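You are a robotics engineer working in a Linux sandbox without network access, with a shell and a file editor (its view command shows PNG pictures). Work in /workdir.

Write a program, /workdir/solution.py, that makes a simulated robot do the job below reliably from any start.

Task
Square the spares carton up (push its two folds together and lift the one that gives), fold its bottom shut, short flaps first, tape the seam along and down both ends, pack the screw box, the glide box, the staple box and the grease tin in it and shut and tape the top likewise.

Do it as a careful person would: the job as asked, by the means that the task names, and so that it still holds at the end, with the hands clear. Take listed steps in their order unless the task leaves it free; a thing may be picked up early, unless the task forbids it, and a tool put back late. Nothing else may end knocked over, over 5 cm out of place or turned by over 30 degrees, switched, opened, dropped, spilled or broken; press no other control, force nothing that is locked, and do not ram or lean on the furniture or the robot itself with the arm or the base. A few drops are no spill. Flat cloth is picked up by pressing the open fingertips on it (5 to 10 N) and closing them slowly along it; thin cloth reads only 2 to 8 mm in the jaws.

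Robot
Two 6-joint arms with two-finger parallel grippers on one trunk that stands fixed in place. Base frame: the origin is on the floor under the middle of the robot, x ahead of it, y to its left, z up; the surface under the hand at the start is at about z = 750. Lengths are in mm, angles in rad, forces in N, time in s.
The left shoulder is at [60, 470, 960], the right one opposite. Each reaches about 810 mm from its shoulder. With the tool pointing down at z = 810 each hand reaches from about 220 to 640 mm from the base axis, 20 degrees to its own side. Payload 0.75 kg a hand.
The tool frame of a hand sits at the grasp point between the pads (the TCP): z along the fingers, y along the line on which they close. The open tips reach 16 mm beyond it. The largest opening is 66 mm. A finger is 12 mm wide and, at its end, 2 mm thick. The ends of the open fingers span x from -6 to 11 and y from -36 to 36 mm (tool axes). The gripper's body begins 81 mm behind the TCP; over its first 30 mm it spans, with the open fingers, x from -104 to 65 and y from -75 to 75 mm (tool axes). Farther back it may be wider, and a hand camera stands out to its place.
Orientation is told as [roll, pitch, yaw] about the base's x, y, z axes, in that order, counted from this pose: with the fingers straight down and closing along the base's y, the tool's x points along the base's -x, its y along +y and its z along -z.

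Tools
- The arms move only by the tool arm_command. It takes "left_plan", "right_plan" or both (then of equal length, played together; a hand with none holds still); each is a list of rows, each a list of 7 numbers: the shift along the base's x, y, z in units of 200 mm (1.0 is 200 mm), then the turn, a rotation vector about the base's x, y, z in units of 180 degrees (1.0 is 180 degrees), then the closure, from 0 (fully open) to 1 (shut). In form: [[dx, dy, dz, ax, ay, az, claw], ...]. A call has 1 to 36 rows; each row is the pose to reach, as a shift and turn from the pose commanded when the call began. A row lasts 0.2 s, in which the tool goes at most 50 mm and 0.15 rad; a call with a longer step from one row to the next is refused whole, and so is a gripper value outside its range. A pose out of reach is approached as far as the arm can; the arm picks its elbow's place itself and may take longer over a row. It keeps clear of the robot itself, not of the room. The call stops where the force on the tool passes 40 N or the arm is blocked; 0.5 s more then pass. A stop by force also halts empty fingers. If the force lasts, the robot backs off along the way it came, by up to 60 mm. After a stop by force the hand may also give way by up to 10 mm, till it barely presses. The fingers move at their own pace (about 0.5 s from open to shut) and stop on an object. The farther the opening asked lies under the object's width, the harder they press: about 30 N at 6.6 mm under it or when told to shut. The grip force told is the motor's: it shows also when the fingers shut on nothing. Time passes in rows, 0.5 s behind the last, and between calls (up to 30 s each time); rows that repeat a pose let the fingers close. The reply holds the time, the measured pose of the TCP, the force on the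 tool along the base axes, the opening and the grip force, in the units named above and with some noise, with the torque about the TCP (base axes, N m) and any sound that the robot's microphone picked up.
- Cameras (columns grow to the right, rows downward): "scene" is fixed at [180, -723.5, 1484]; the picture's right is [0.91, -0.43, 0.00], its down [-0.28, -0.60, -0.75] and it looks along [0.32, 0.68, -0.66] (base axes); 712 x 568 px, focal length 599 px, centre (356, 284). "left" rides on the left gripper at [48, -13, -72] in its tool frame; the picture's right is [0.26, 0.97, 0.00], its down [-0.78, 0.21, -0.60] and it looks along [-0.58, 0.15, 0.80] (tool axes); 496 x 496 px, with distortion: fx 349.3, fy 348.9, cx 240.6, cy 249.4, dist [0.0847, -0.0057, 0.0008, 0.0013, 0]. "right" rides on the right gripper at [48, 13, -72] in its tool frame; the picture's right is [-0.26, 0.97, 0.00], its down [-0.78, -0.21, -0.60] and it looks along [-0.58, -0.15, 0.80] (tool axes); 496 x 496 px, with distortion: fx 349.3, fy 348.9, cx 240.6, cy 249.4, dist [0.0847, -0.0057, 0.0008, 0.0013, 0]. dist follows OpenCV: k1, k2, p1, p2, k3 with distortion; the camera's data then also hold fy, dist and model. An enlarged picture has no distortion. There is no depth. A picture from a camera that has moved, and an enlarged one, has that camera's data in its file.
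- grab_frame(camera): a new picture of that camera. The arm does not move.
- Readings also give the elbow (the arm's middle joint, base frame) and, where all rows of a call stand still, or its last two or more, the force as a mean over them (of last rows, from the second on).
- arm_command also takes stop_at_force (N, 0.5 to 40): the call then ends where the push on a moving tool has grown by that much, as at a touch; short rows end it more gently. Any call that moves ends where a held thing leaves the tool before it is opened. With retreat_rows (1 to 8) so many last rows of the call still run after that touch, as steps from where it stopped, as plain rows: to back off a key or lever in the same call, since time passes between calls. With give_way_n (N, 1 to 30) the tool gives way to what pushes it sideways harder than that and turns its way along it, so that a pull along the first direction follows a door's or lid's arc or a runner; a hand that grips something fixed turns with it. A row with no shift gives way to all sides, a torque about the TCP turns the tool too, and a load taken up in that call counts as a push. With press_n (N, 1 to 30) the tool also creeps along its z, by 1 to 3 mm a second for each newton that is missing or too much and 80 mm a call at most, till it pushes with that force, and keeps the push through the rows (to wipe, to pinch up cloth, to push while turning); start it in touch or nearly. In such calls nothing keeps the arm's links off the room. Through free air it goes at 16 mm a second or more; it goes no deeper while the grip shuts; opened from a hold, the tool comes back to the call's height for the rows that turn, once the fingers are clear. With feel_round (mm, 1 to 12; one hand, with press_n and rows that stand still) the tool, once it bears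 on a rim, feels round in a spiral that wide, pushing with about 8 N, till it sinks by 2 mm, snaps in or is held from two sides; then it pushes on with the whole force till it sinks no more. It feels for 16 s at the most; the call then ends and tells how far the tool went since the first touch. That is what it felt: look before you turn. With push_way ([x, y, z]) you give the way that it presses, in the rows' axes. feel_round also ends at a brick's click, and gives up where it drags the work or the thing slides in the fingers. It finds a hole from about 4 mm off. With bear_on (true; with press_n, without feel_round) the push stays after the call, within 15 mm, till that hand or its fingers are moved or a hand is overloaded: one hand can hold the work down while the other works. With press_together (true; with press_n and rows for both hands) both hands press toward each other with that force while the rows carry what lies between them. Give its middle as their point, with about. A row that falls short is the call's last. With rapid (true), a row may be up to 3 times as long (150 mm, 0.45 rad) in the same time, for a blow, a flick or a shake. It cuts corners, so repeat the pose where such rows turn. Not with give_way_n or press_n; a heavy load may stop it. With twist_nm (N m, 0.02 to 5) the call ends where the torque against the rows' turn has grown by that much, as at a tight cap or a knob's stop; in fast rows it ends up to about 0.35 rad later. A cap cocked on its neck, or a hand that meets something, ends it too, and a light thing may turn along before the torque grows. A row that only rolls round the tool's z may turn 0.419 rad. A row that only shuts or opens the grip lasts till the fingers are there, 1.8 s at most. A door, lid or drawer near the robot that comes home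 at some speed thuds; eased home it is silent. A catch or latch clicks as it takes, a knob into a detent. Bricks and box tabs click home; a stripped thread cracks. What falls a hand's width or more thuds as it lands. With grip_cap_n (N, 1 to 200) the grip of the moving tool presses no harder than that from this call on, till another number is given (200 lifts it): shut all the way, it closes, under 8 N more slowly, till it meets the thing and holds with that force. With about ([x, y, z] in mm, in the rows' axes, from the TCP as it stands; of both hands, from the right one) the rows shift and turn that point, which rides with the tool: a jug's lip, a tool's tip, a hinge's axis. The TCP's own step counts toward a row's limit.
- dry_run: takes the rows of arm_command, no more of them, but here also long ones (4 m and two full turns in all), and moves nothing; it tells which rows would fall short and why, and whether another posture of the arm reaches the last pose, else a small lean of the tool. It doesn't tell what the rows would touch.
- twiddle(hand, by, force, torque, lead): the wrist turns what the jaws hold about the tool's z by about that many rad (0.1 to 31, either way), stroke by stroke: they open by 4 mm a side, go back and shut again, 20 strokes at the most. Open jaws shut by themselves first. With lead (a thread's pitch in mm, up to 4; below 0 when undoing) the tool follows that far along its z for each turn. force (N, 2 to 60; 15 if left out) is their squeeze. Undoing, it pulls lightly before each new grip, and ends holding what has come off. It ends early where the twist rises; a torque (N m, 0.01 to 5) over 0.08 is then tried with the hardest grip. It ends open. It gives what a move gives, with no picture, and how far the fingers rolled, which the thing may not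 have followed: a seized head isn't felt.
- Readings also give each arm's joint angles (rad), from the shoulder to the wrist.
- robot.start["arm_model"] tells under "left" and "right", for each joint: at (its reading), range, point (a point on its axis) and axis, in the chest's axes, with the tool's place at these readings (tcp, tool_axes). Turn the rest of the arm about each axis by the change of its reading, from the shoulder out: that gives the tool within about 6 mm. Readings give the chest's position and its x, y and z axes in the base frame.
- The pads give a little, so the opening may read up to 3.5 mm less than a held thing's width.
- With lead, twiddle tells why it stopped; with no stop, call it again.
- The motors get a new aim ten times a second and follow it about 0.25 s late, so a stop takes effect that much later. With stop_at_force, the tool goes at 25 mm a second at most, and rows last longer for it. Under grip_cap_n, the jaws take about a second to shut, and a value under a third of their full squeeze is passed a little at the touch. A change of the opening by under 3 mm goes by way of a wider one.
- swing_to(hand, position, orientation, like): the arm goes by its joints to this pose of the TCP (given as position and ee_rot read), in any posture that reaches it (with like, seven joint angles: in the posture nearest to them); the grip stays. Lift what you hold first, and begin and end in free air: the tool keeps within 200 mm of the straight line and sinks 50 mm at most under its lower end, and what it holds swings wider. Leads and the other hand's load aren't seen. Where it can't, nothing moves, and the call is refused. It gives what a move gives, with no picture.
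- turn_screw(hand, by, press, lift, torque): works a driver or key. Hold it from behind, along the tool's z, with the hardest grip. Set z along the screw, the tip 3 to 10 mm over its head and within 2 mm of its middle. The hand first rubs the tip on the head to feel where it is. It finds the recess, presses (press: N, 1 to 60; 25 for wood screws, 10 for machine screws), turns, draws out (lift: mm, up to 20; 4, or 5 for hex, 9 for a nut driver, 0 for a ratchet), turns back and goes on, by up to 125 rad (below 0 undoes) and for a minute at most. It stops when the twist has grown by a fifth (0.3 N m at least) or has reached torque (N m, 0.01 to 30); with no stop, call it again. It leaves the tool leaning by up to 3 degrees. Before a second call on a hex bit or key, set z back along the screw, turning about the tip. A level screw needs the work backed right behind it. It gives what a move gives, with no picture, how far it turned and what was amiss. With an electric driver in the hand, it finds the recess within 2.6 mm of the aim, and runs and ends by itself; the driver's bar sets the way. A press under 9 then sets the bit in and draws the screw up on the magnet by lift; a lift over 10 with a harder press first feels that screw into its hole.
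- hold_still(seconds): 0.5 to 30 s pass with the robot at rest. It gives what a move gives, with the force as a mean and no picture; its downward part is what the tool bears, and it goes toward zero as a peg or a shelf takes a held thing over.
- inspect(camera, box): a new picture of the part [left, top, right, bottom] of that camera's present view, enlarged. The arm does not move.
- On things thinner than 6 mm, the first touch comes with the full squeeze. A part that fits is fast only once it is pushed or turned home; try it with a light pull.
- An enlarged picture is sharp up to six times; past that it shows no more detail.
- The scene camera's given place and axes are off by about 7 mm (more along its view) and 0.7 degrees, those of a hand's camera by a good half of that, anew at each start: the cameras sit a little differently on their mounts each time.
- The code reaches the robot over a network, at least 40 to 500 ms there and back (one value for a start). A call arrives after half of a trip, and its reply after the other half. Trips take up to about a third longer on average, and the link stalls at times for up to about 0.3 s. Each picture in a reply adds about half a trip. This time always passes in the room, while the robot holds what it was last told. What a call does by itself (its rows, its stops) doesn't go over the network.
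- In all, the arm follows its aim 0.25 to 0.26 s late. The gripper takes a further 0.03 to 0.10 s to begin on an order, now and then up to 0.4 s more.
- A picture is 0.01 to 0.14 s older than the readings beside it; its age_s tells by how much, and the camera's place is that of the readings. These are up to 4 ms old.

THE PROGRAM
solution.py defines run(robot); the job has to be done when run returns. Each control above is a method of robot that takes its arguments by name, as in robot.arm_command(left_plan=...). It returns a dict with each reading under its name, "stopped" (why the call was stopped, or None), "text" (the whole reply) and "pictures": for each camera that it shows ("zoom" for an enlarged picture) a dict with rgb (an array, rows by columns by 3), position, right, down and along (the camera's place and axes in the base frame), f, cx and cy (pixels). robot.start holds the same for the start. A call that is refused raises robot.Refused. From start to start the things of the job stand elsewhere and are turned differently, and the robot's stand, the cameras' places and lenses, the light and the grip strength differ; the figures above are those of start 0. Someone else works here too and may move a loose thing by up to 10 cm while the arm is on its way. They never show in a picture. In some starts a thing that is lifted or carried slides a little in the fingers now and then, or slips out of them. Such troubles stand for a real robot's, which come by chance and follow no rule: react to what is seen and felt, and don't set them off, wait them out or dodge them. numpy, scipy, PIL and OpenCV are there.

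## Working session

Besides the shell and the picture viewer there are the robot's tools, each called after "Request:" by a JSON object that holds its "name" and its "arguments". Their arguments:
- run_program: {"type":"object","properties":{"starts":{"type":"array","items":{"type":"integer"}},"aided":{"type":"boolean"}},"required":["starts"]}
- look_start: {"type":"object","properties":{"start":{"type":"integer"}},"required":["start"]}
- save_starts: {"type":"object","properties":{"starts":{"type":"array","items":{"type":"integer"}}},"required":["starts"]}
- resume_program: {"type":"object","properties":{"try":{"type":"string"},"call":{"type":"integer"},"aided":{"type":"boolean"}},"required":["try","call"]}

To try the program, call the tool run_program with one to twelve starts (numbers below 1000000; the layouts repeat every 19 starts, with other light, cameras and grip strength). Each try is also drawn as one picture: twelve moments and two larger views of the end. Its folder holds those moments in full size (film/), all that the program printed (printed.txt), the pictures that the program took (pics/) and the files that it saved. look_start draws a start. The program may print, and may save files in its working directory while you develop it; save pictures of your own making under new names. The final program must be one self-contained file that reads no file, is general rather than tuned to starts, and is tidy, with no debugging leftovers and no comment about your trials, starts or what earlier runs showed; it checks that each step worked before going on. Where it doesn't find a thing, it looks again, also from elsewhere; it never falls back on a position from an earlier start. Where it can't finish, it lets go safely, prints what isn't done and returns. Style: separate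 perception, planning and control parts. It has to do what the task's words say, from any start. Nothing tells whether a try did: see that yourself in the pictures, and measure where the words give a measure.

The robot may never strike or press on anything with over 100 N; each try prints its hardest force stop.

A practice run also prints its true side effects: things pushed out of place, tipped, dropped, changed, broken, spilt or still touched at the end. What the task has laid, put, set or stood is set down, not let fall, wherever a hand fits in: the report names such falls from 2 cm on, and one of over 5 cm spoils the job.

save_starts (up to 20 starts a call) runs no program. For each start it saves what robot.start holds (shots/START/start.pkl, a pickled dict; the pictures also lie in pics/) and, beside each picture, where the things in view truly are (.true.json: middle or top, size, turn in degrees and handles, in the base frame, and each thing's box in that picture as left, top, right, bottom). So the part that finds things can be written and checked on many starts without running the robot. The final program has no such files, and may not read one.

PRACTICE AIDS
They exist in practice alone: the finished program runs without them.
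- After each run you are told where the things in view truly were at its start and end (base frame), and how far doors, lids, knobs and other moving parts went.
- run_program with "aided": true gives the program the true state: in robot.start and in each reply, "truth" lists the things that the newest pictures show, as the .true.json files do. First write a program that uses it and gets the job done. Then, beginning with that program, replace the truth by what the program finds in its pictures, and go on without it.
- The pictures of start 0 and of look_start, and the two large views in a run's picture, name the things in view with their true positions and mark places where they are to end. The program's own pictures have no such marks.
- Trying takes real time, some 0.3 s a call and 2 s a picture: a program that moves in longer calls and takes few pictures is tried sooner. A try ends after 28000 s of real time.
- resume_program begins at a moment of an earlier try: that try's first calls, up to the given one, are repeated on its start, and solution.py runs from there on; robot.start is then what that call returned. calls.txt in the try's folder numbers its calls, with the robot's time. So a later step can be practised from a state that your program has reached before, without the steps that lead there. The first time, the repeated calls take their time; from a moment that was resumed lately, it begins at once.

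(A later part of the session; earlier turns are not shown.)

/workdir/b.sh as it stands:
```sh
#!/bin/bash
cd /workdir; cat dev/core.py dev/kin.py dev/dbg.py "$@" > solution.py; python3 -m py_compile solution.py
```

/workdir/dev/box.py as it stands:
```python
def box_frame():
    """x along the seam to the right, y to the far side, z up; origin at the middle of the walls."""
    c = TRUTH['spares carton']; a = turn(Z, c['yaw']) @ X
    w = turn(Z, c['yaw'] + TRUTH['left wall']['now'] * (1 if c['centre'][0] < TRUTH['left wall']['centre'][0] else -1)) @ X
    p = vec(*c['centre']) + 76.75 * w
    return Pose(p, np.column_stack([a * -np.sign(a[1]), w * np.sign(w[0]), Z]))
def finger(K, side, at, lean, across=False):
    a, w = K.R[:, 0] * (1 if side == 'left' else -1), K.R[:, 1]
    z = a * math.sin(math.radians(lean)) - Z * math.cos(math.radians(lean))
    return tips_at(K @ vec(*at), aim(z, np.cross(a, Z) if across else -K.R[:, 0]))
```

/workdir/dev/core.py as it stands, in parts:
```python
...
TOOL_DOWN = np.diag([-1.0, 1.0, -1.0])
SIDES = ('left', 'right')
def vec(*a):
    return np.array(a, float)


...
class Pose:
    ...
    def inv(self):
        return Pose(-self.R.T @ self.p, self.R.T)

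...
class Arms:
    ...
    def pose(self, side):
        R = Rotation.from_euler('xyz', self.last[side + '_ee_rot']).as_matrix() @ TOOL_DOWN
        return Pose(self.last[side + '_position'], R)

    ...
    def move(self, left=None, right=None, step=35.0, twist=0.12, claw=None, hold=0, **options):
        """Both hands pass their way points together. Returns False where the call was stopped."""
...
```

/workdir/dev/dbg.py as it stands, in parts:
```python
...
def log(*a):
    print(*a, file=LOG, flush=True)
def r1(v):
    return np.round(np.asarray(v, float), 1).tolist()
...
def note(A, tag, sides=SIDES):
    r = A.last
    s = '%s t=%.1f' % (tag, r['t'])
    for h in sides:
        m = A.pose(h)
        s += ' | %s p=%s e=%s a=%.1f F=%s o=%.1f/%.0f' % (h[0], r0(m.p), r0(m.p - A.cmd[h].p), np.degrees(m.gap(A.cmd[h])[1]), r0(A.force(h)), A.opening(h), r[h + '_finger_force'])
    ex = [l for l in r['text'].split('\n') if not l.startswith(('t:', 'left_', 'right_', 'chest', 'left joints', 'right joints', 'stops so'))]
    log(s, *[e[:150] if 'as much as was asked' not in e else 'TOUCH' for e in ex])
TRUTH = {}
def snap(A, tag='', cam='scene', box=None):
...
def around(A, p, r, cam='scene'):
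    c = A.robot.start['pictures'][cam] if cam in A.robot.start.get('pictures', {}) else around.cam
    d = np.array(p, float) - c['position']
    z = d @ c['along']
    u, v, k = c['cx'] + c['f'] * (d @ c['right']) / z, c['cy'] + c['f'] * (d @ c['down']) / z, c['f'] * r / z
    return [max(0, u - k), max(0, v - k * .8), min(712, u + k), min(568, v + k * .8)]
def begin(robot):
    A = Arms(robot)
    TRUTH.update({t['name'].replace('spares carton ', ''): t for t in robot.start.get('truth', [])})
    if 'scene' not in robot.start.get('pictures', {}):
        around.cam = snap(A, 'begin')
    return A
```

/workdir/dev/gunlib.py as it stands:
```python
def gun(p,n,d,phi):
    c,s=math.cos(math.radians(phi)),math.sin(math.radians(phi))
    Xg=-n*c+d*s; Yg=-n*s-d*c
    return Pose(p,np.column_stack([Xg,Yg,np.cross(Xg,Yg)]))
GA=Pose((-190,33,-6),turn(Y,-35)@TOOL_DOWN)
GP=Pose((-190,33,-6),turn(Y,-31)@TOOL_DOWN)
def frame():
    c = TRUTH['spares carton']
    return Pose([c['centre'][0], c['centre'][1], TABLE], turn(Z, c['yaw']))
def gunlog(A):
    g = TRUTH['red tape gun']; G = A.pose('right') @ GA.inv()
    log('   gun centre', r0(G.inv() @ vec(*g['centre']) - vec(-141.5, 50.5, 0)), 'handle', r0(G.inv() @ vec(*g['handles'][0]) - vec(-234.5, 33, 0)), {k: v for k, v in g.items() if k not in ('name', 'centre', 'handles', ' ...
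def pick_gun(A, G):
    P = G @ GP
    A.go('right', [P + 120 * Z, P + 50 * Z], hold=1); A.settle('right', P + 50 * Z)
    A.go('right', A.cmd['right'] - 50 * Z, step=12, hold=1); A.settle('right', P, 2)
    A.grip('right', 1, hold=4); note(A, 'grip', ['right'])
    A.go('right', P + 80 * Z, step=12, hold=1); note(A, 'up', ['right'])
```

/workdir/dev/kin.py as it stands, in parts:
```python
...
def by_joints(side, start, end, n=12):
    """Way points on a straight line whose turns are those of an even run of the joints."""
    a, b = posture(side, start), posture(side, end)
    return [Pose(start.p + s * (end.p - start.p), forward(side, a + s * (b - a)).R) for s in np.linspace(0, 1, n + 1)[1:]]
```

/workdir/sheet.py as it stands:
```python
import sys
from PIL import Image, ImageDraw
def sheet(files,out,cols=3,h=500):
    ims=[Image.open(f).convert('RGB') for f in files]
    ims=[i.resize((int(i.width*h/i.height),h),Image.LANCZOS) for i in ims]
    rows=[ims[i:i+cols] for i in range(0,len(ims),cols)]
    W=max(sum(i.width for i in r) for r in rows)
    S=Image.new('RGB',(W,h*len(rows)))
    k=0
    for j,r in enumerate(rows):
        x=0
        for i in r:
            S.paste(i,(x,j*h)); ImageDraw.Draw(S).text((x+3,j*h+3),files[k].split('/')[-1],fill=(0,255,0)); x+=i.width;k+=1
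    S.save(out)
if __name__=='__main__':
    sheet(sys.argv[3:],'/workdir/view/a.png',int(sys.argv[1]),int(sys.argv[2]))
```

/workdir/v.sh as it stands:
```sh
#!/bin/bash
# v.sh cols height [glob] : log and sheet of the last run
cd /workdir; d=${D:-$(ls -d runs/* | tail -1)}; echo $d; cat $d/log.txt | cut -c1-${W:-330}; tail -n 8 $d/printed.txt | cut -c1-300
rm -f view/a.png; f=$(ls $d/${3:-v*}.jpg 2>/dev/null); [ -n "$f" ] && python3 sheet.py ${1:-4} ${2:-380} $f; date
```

View /workdir/view/a.png

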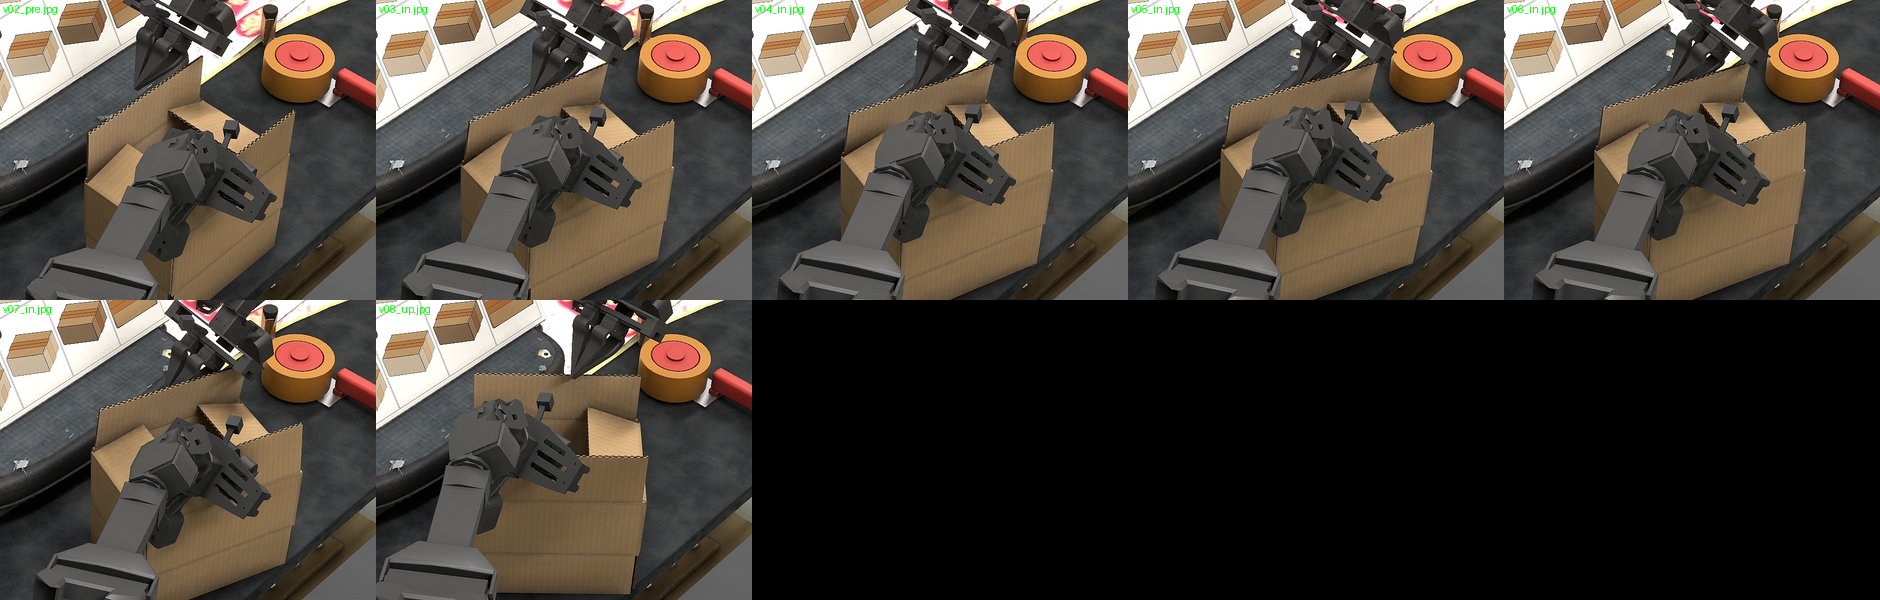

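```bash
cd /workdir
cat > dev/e11.py <<'EOF'
def run(robot):
    A = begin(robot)
    K = box_frame()
    box = around(A, K.p + vec(0, 0, 50), 240)
    F = lambda a, z, lean=18: [finger(K, s, (a * m, 0, z), lean) for s, m in zip(SIDES, (-1, 1))]
    def go(ws, **o):
        A.move([w[0] for w in ws], [w[1] for w in ws], **o)
        log('  ', [r1(K.inv() @ (A.pose(s) @ vec(0, 0, 16))) for s in SIDES])
    l, r = F(150, 130)
    A.move(by_joints('left', A.cmd['left'], l), by_joints('right', A.cmd['right'], r), claw={'left': 1, 'right': 1})
    go([F(140, 90), F(65, 88)], step=14, hold=1); snap(A, 'in', box=box)
    up = lambda: (go([F(75, 110)], step=25, hold=1), snap(A, 'up', box=box))
    up()
    for k in range(2):
        go([F(70, 36)], step=20); snap(A, '90', box=box); up()
    go([F(70, 36)], step=20); snap(A, '90', box=box); A.last = robot.hold_still(seconds=20); snap(A, '90', box=box); up(); A.last = robot.hold_still(seconds=15); snap(A, 'up', box=box)
    go([F(75, 5)], step=20); snap(A, '130', box=box); up()
    go([F(80, 40, 5), F(84, 8, 0), F(106, 5, 0)], step=12, hold=1); note(A, 'deep'); snap(A, 'xdeep', box=box); go([F(84, 20, 0)]); up()
    A.last = robot.hold_still(seconds=15); snap(A, 'xup', box=box)
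EOF
./b.sh dev/gunlib.py dev/box.py dev/e11.py
```

```text
(no output)
```

Request:
{"name": "resume_program", "arguments": {"try": "027_start16", "call": 46, "aided": true}}

```text
start 16: the program ran to its end; ended at 179 s after 33 calls; force stops 0; side effects: none; picture: runs/031_start16/film.png
truly, at the start (base frame, mm): spares carton middle [421.0, -57.0, 752.0], turned -90.0 degrees; screw box middle [372.0, 225.0, 771.0], turned 2.0 degrees; spares carton inside top [379.0, -57.0, 828.0], turned -90.0 degrees; glide box middle [460.0, 333.0, 781.0], turned 2.0 degrees; staple box middle [464.0, 231.0, 768.0], turned 2.0 degrees; grease tin middle [368.0, 329.0, 774.0], turned 2.0 degrees; spares carton front bottom flap middle [335.0, -57.0, 752.0], turned to 0.0 degrees (shut 90.0, open 0.0); spares carton left bottom flap middle [338.0, -22.0, 758.0], turned to 0.0 degrees (shut 90.0, open 0.0); spares carton back bottom flap middle [335.0, -207.0, 761.0], turned to 0.0 degrees (shut 90.0, open 0.0); spares carton left wall middle [421.0, -22.0, 758.0], turned to 2.0 degrees (shut 90.0, open 0.0); spares carton back wall middle [421.0, -207.0, 761.0], turned to 178.0 degrees (shut 90.0, open 0.0); spares carton front top flap middle [507.0, -57.0, 752.0], turned to 0.0 degrees (shut 90.0, open 0.0); spares carton left top flap middle [503.0, -22.0, 758.0], turned to 0.0 degrees (shut 90.0, open 0.0); spares carton back top flap middle [508.0, -207.0, 761.0], turned to 0.0 degrees (shut 90.0, open 0.0); picking tray middle [416.0, 279.0, 757.0], turned 2.0 degrees; screw middle [636.0, 24.0, 821.0], turned -90.0 degrees
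truly, at the end (base frame, mm): spares carton middle [293.0, -112.0, 874.0], turned -91.0 degrees; screw box middle [372.0, 225.0, 771.0], turned 2.0 degrees; spares carton inside top [370.0, -113.0, 916.0], turned -91.0 degrees; glide box middle [460.0, 333.0, 781.0], turned 2.0 degrees; staple box middle [464.0, 231.0, 768.0], turned 2.0 degrees; grease tin middle [368.0, 329.0, 774.0], turned 2.0 degrees; spares carton left bottom flap middle [370.0, -42.0, 920.0], turned to 87.6 degrees (shut 90.0, open 0.0); spares carton right bottom flap middle [370.0, -190.0, 920.0], turned to 87.0 degrees (shut 90.0, open 0.0); spares carton front bottom flap middle [292.0, -112.0, 960.0], turned to -1.4 degrees (shut 90.0, open 0.0); spares carton back bottom flap middle [446.0, -120.0, 960.0], turned to 1.0 degrees (shut 90.0, open 0.0); spares carton left wall middle [372.0, -4.0, 874.0], turned to 87.7 degrees (shut 90.0, open 0.0); spares carton right wall middle [368.0, -228.0, 874.0], turned to 87.7 degrees (shut 90.0, open 0.0); spares carton back wall middle [447.0, -120.0, 874.0], turned to 92.3 degrees (shut 90.0, open 0.0); spares carton left top flap middle [372.0, -4.0, 792.0], turned to -0.0 degrees (shut 90.0, open 0.0); spares carton right top flap middle [368.0, -228.0, 792.0], turned to -0.0 degrees (shut 90.0, open 0.0); spares carton front top flap middle [294.0, -112.0, 788.0], turned to 0.6 degrees (shut 90.0, open 0.0)
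truly, parts that move: spares carton front bottom flap turns from 90 (shut) to 0 (open) degrees: 0 at the start, -1.4 to 0.1 on the way, -1.4 at the end; spares carton left bottom flap turns from 90 (shut) to 0 (open) degrees: 0 at the start, 0 to 157.5 on the way, 87.6 at the end; spares carton back bottom flap turns from 90 (shut) to 0 (open) degrees: 0 at the start, 0 to 1 on the way, 1 at the end; spares carton left wall turns from 90 (shut) to 0 (open) degrees: 2 at the start, 2 to 90.7 on the way, 87.7 at the end; spares carton back wall turns from 90 (shut) to 0 (open) degrees: 178 at the start, 89.3 to 178 on the way, 92.3 at the end; spares carton front top flap turns from 90 (shut) to 0 (open) degrees: 0 at the start, 0 to 6.7 on the way, 0.6 at the end; spares carton left top flap turns from 90 (shut) to 0 (open) degrees: 0 at the start, 0 to 0 on the way, -0 at the end; spares carton back top flap turns from 90 (shut) to 0 (open) degrees: 0 at the start, 0 to 1.3 on the way, 1 at the end
```

```bash
cd /workdir && W=200 ./v.sh 5 400 'v[01]*_x*' | sed 's/ ltf=[-0-9.]*//; s/ rtf=[-0-9.]*//; s/ bw=[-0-9.]*//; s/ rw=[-0-9.]*//'
```

```text
runs/031_start16
  snap 1 begin bbf=0 fbf=0.1 lbf=0 lw=89.2 rbf=-0 | ton 293,-113,874 y-89 t90 | gun 459,-530,779 y0 t0
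   [[-80.5, 14.0, 88.3], [82.0, 5.3, 87.1]]
  snap 2 in bbf=0 btf=1.3 fbf=0.1 lbf=37.9 lw=90.7 rbf=37.8 | ton 303,-116,874 y-91 t90
   [[-85.1, 8.4, 93.3], [82.8, 1.9, 99.9]]
  snap 3 up bbf=0 btf=1 fbf=0.1 lbf=30.8 lw=89.9 rbf=31 | ton 300,-117,874 y-90 t89
   [[-71.0, 2.0, 51.1], [67.6, 1.1, 46.9]]
  snap 4 90 bbf=0 fbf=0.1 ftf=6.1 lbf=90 lw=89.3 rbf=91.3 | ton 297,-117,874 y-89 t90
   [[-77.4, -2.9, 112.4], [76.0, -2.2, 103.0]]
  snap 5 up bbf=0 fbf=0.1 ftf=1.5 lbf=46.3 lw=87.7 rbf=47.2 | ton 300,-114,874 y-90 t90
   [[-71.2, -1.3, 43.4], [70.3, 2.1, 46.9]]
  snap 6 90 bbf=0 fbf=0.1 ftf=1.4 lbf=102.2 lw=87.7 rbf=91.3 | ton 300,-114,874 y-90 t90
   [[-78.6, -3.0, 105.4], [76.8, -0.7, 102.3]]
  snap 7 up bbf=0 fbf=0.1 ftf=2 lbf=53.3 lw=87.6 rbf=50 | ton 299,-114,874 y-90 t90
   [[-72.5, -0.7, 44.1], [71.0, 2.2, 45.7]]
  snap 8 90 bbf=0 fbf=0.1 ftf=1.7 lbf=100.8 lw=87.5 rbf=92.6 | ton 299,-114,874 y-90 t90
  snap 9 90 bbf=0 fbf=0.1 ftf=1.7 lbf=103.9 lw=87.6 rbf=96 | ton 299,-114,874 y-90 t90
   [[-76.6, -4.7, 109.4], [77.3, -2.6, 101.0]]
  snap 10 up bbf=0 fbf=0.1 ftf=1.8 lbf=61.8 lw=87.3 rbf=56.8 | ton 297,-113,874 y-90 t90
  snap 11 up bbf=0 fbf=0.1 ftf=1.8 lbf=61.8 lw=87.3 rbf=56.8 | ton 297,-113,874 y-90 t90
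   [[-73.6, -3.7, 18.1], [75.8, -0.3, 14.3]]
  snap 12 130 bbf=0 fbf=-0.1 ftf=1.4 lbf=135.2 lw=87.4 rbf=133.7 | ton 298,-113,874 y-90 t90
   [[-76.5, -3.6, 112.3], [76.7, -3.0, 101.7]]
  snap 13 up bbf=0 fbf=-0.1 ftf=2 lbf=72.8 lw=87.7 rbf=72 | ton 295,-113,874 y-90 t90
   [[-92.5, -17.0, 9.4], [90.2, -7.2, 9.4]]
deep t=157.4 | l p=353,-20,899 e=-15,-13,4 a=2.5 F=13,-28,5 o=0.0/26 | r p=363,-204,899 e=-8,15,4 a=2.3 F=8,17,5 o=0.0/26
  snap 14 xdeep bbf=1 fbf=-1.4 ftf=6.7 lbf=157.5 lw=88.4 rbf=156.9 | ton 289,-113,874 y-89 t90
   [[-85.2, -8.7, 22.1], [85.3, -2.7, 23.9]]
   [[-76.1, -2.0, 98.4], [76.7, -2.2, 102.8]]
  snap 15 up bbf=1 fbf=-1.4 ftf=0.6 lbf=87.6 lw=87.7 rbf=87 | ton 293,-112,874 y-91 t90
  snap 16 xup bbf=1 fbf=-1.4 ftf=0.6 lbf=87.6 lw=87.7 rbf=87 | ton 293,-112,874 y-91 t90
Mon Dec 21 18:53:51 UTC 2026
```

```bash
cd /workdir
cat > dev/e11.py <<'EOF'
def run(robot):
    A = begin(robot)
    K = box_frame()
    box = around(A, K.p + vec(0, 0, 50), 240)
    F = lambda a, z, lean=18: [finger(K, s, (a * m, 0, z), lean) for s, m in zip(SIDES, (-1, 1))]
    def go(ws, **o):
        A.move([w[0] for w in ws], [w[1] for w in ws], **o)
    def wait(s):
        for k in range(s // 30): A.last = robot.hold_still(seconds=30)
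    l, r = F(150, 130)
    A.move(by_joints('left', A.cmd['left'], l), by_joints('right', A.cmd['right'], r), claw={'left': 1, 'right': 1})
    go([F(140, 90), F(65, 88)], step=14)
    up = lambda: (go([F(75, 110)], step=25, hold=1), snap(A, 'up', box=box))
    for k in range(3):
        go([F(72, 9)], step=20); wait(30); snap(A, 'held', box=box); up()
    go([F(80, 40, 5), F(84, 8, 0), F(106, 2, 0)], step=12, hold=10); snap(A, 'deep', box=box); go([F(84, 20, 0)]); up()
    K = box_frame()
    G = lambda w, z, a=4: [finger(K, s, (a * m, w * m, z), 48, True) for s, m in zip(SIDES, (-1, 1))]
    l, r = G(105, 175, 45)
    go([F(75, 170)])
    A.move(by_joints('left', A.cmd['left'], l), by_joints('right', A.cmd['right'], r))
    go([G(100, 100)], hold=1)
    for w, z in ((65, 100), (30, 92), (30, 38)):
        go([G(w, z)], step=8, hold=1); note(A, 'in'); snap(A, 'xin', box=box)
    if TRUTH['front bottom flap']['now'] < 30: return
    for s in (0, 60, 60):
        go([G(30, 38, 20)], step=12); wait(s); snap(A, 'held', box=box)
        go([G(35, 115, 20)], step=20, hold=3); snap(A, 'xup', box=box)
EOF
./b.sh dev/gunlib.py dev/box.py dev/e11.py
```

```text
(no output)
```

Request:
{"name": "resume_program", "arguments": {"try": "027_start16", "call": 46, "aided": true}}

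```text
start 16: the program ran to its end; ended at 371 s after 48 calls; force stops 0; side effects: none; picture: runs/032_start16/film.png
truly, at the start (base frame, mm): spares carton middle [421.0, -57.0, 752.0], turned -90.0 degrees; screw box middle [372.0, 225.0, 771.0], turned 2.0 degrees; spares carton inside top [379.0, -57.0, 828.0], turned -90.0 degrees; glide box middle [460.0, 333.0, 781.0], turned 2.0 degrees; staple box middle [464.0, 231.0, 768.0], turned 2.0 degrees; grease tin middle [368.0, 329.0, 774.0], turned 2.0 degrees; spares carton front bottom flap middle [335.0, -57.0, 752.0], turned to 0.0 degrees (shut 90.0, open 0.0); spares carton left bottom flap middle [338.0, -22.0, 758.0], turned to 0.0 degrees (shut 90.0, open 0.0); spares carton back bottom flap middle [335.0, -207.0, 761.0], turned to 0.0 degrees (shut 90.0, open 0.0); spares carton left wall middle [421.0, -22.0, 758.0], turned to 2.0 degrees (shut 90.0, open 0.0); spares carton back wall middle [421.0, -207.0, 761.0], turned to 178.0 degrees (shut 90.0, open 0.0); spares carton front top flap middle [507.0, -57.0, 752.0], turned to 0.0 degrees (shut 90.0, open 0.0); spares carton left top flap middle [503.0, -22.0, 758.0], turned to 0.0 degrees (shut 90.0, open 0.0); spares carton back top flap middle [508.0, -207.0, 761.0], turned to 0.0 degrees (shut 90.0, open 0.0); picking tray middle [416.0, 279.0, 757.0], turned 2.0 degrees; screw middle [636.0, 24.0, 821.0], turned -90.0 degrees
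truly, at the end (base frame, mm): spares carton middle [331.0, -97.0, 874.0], turned -103.0 degrees; screw box middle [372.0, 225.0, 771.0], turned 2.0 degrees; spares carton inside top [405.0, -114.0, 916.0], turned -103.0 degrees; glide box middle [460.0, 333.0, 781.0], turned 2.0 degrees; staple box middle [464.0, 231.0, 768.0], turned 2.0 degrees; grease tin middle [368.0, 329.0, 774.0], turned 2.0 degrees; spares carton front bottom flap middle [341.0, -99.0, 959.0], turned to 15.7 degrees (shut 90.0, open 0.0); spares carton back bottom flap middle [450.0, -131.0, 947.0], turned to 49.2 degrees (shut 90.0, open 0.0); spares carton right bottom flap middle [389.0, -189.0, 917.0], turned to 91.9 degrees (shut 90.0, open 0.0); spares carton left bottom flap middle [420.0, -45.0, 916.0], turned to 93.0 degrees (shut 90.0, open 0.0); spares carton right wall middle [379.0, -226.0, 874.0], turned to 87.4 degrees (shut 90.0, open 0.0); spares carton back wall middle [478.0, -138.0, 874.0], turned to 92.6 degrees (shut 90.0, open 0.0); spares carton left wall middle [430.0, -8.0, 874.0], turned to 87.4 degrees (shut 90.0, open 0.0); spares carton front top flap middle [332.0, -97.0, 788.0], turned to 2.2 degrees (shut 90.0, open 0.0); spares carton right top flap middle [379.0, -226.0, 792.0], turned to -0.0 degrees (shut 90.0, open 0.0); spares carton left top flap middle [430.0, -8.0, 792.0], turned to -0.0 degrees (shut 90.0, open 0.0)
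truly, parts that move: spares carton front bottom flap turns from 90 (shut) to 0 (open) degrees: 0 at the start, 0 to 34.2 on the way, 15.7 at the end; spares carton left bottom flap turns from 90 (shut) to 0 (open) degrees: 0 at the start, 0 to 157.9 on the way, 93 at the end; spares carton back bottom flap turns from 90 (shut) to 0 (open) degrees: 0 at the start, 0 to 90.4 on the way, 49.2 at the end; spares carton left wall turns from 90 (shut) to 0 (open) degrees: 2 at the start, 2 to 92.4 on the way, 87.4 at the end; spares carton back wall turns from 90 (shut) to 0 (open) degrees: 178 at the start, 87.6 to 178 on the way, 92.6 at the end; spares carton front top flap turns from 90 (shut) to 0 (open) degrees: 0 at the start, -9 to 5.9 on the way, 2.2 at the end; spares carton left top flap turns from 90 (shut) to 0 (open) degrees: 0 at the start, 0 to 0 on the way, -0 at the end; spares carton back top flap turns from 90 (shut) to 0 (open) degrees: 0 at the start, -0.5 to 12.3 on the way, 2.2 at the end
```

```bash
cd /workdir && W=200 ./v.sh 3 400 'v[01]*_x*' | sed 's/ ltf=[-0-9.]*//; s/ rtf=[-0-9.]*//; s/ bw=[-0-9.]*//; s/ rw=[-0-9.]*//'
```

```text
runs/032_start16
  snap 1 begin bbf=0 fbf=0.1 lbf=0 lw=89.2 rbf=-0 | ton 293,-113,874 y-89 t90 | gun 459,-530,779 y0 t0
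  snap 2 held bbf=0.4 fbf=0.1 ftf=4.8 lbf=139.6 lw=88.2 rbf=131.7 | ton 297,-114,874 y-89 t90
  snap 3 up bbf=0.4 fbf=0.1 ftf=1.6 lbf=84.5 lw=87.8 rbf=79.5 | ton 296,-112,874 y-89 t90
  snap 4 held bbf=0.4 fbf=0.1 ftf=0.9 lbf=136.8 lw=87.5 rbf=133.1 | ton 297,-111,874 y-89 t90
  snap 5 up bbf=0.4 fbf=0.1 ftf=1.4 lbf=90.3 lw=87.4 rbf=92.6 | ton 295,-109,874 y-89 t90
  snap 6 held bbf=0.4 fbf=0.1 ftf=1.1 lbf=136.4 lw=87.3 rbf=135.8 | ton 295,-108,874 y-89 t90
  snap 7 up bbf=0.4 fbf=0.1 ftf=1.6 lbf=84.5 lw=87.4 rbf=86.9 | ton 293,-108,874 y-89 t90
  snap 8 deep bbf=1.8 fbf=0.1 ftf=5.9 lbf=157.9 lw=87 rbf=156.7 | ton 286,-109,874 y-88 t90
  snap 9 up bbf=1.4 fbf=0.1 ftf=0.9 lbf=102.4 lw=87.4 rbf=103.2 | ton 290,-113,874 y-90 t90
in t=223.1 | l p=287,-98,986 e=-15,0,1 a=1.7 F=-10,13,-1 o=0.0/25 | r p=443,-148,990 e=11,-12,5 a=3.2 F=14,2,1 o=0.0/25
  snap 10 xin bbf=10.8 btf=-0.3 fbf=9.2 ftf=0.9 lbf=93.6 lw=92.4 rbf=92.6 | ton 289,-111,874 y-99 t90
in t=226.0 | l p=308,-105,980 e=-29,-6,4 a=2.3 F=-13,14,3 o=0.0/26 | r p=417,-152,984 e=20,-19,7 a=4.3 F=18,3,1 o=0.0/26
  snap 11 xin bbf=29.3 btf=0.1 fbf=26.4 ftf=0.9 lbf=93.6 lw=92.4 rbf=92.6 | ton 290,-110,874 y-104 t90
in t=229.2 | l p=313,-111,954 e=-23,-12,31 a=3.8 F=-3,0,19 o=0.0/26 | r p=406,-143,942 e=10,-9,19 a=2.6 F=5,-2,8 o=0.0/26
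  snap 12 xin bbf=83.6 btf=12.3 fbf=30.1 ftf=-9 lbf=93.2 lw=92.3 rbf=92.1 | ton 305,-115,873 y-103 t90
  snap 13 held bbf=90.4 btf=3.5 fbf=34.2 ftf=-1.1 lbf=93.2 lw=89.1 rbf=92.1 | ton 298,-112,874 y-100 t90
  snap 14 xup bbf=48.5 btf=1.8 fbf=16.1 ftf=-1.2 lbf=93.1 lw=87.4 rbf=92 | ton 317,-89,875 y-109 t90
  snap 15 held bbf=86.4 btf=5 fbf=21.4 ftf=-4.5 lbf=93.1 lw=87.4 rbf=91.9 | ton 331,-96,874 y-106 t90
  snap 16 xup bbf=49.2 btf=0.4 fbf=15.7 ftf=0.1 lbf=93.1 lw=87.4 rbf=91.9 | ton 326,-95,874 y-106 t90
  snap 17 held bbf=83 btf=2.2 fbf=23 ftf=-1.3 lbf=93 lw=87.4 rbf=91.9 | ton 334,-97,874 y-104 t90
  snap 18 xup bbf=49.2 fbf=15.7 ftf=2.2 lbf=93 lw=87.4 rbf=91.9 | ton 331,-97,874 y-103 t90
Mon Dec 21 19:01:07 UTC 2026
```

View /workdir/view/a.png

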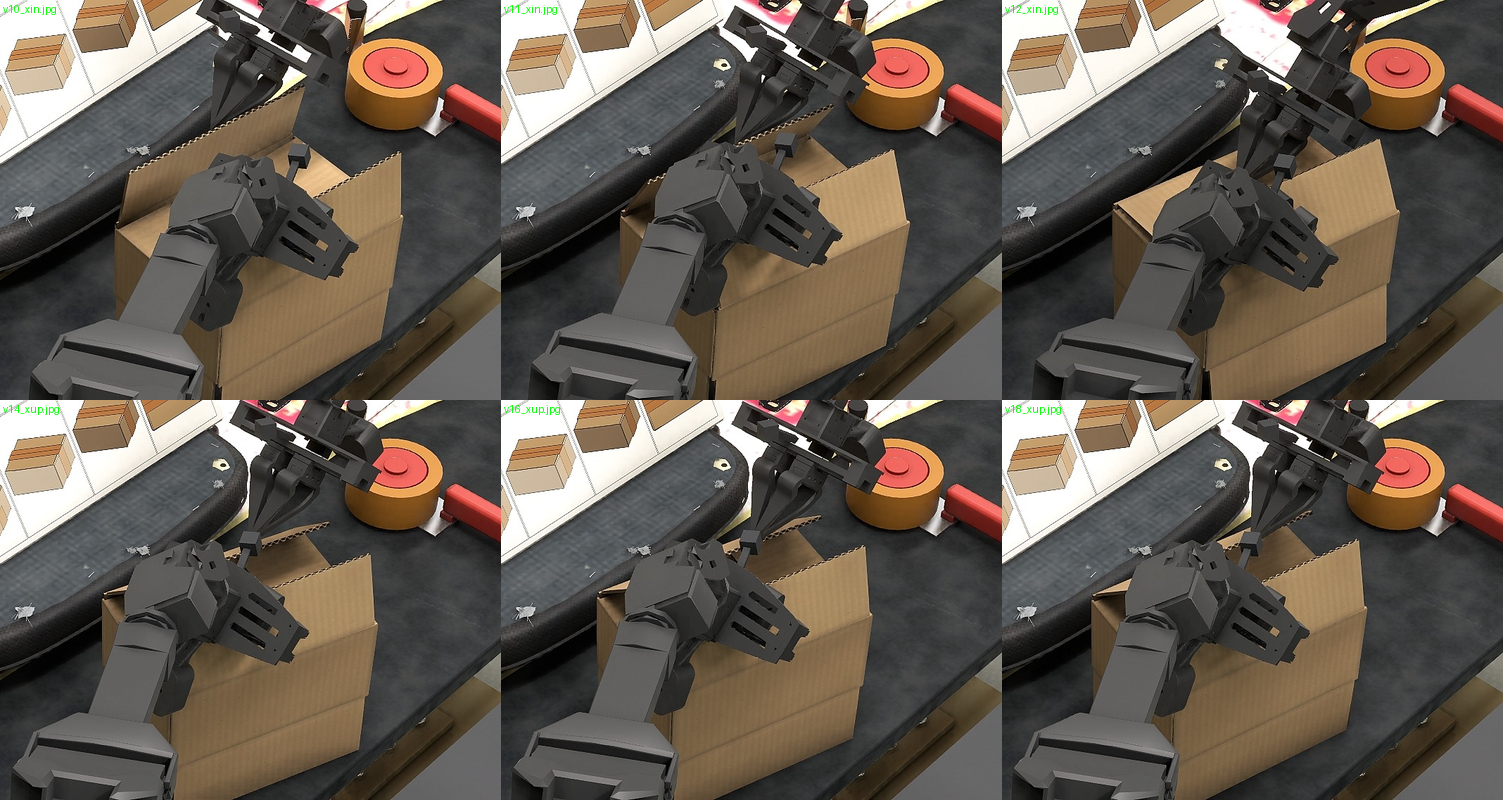

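```bash
cd /workdir
grep -n "" runs/032_start16/calls.txt | sed -n 62,76p; cat > dev/e12.py <<'EOF'
def run(robot):
    A = begin(robot); A.claw = {'left': 1, 'right': 1}
    K = box_frame()
    box = around(A, K.p + vec(0, 0, 50), 240)
    def go(ws, **o):
        A.move([w[0] for w in ws], [w[1] for w in ws], **o)
        log('  ', [r1(K.inv() @ (A.pose(s) @ vec(0, 0, 16))) for s in SIDES])
    G = lambda w, z, a=4, da=0: [finger(K, s, (a * m + da * (m > 0), w * m, z), 48, True) for s, m in zip(SIDES, (-1, 1))]
    arc = lambda b, r=62: G(77 - r * math.sin(math.radians(b)), 50 + r * math.cos(math.radians(b)), 4, -14 * min(1, max(0, b / 30)) * (1 if b < 80 else .5))
    l, r = G(105, 175, 45)
    A.move(A.cmd['left'] + 60 * Z, A.cmd['right'] + 60 * Z)
    A.move(by_joints('left', A.cmd['left'], l), by_joints('right', A.cmd['right'], r))
    go([arc(-22)], hold=1)
    for b in (20, 50, 80, 108):
        go([arc(b - 15), arc(b)], step=8, hold=1); note(A, 'in'); snap(A, 'xin', box=box)
    go([G(30, 125, 20)], step=20, hold=3); snap(A, 'xup', box=box)
    A.go('right', A.cmd['right'] + vec(0, -150, 50))
    K = box_frame(); log(r1(K.p), r1(K.R))
    if TRUTH['front bottom flap']['now'] < 35: return
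    A.go('left', finger(K, 'left', (-30, 0, 130), 48, True), claw={'left': 0}, hold=2)
    A.go('left', finger(K, 'left', (-30, 0, 28), 48, True), step=12, hold=2); note(A, 'hold'); snap(A, 'xhold', box=box); log(r1(K.inv() @ (A.pose('left') @ vec(0, 0, 16))))
    A.go('right', by_joints('right', A.cmd['right'], Pose((380, -500, 1000), TOOL_DOWN)), claw={'right': 0})
    pick_gun(A, Pose((600.5, -580.5, 779))); snap(A, 'gun'); gunlog(A)
EOF
./b.sh dev/gunlib.py dev/box.py dev/e12.py
```

```text
62:62 199.1 s inspect
63:63 201.5 s arm_command
64:64 202.0 s inspect
65:65 207.4 s arm_command
66:66 207.8 s inspect
67:67 209.3 s arm_command
68:68 211.3 s arm_command
69:69 211.7 s inspect
70:70 213.3 s arm_command
71:71 219.2 s arm_command
72:72 221.0 s arm_command
73:73 223.1 s arm_command
74:74 223.6 s inspect
75:75 226.0 s arm_command
76:76 226.4 s inspect
```

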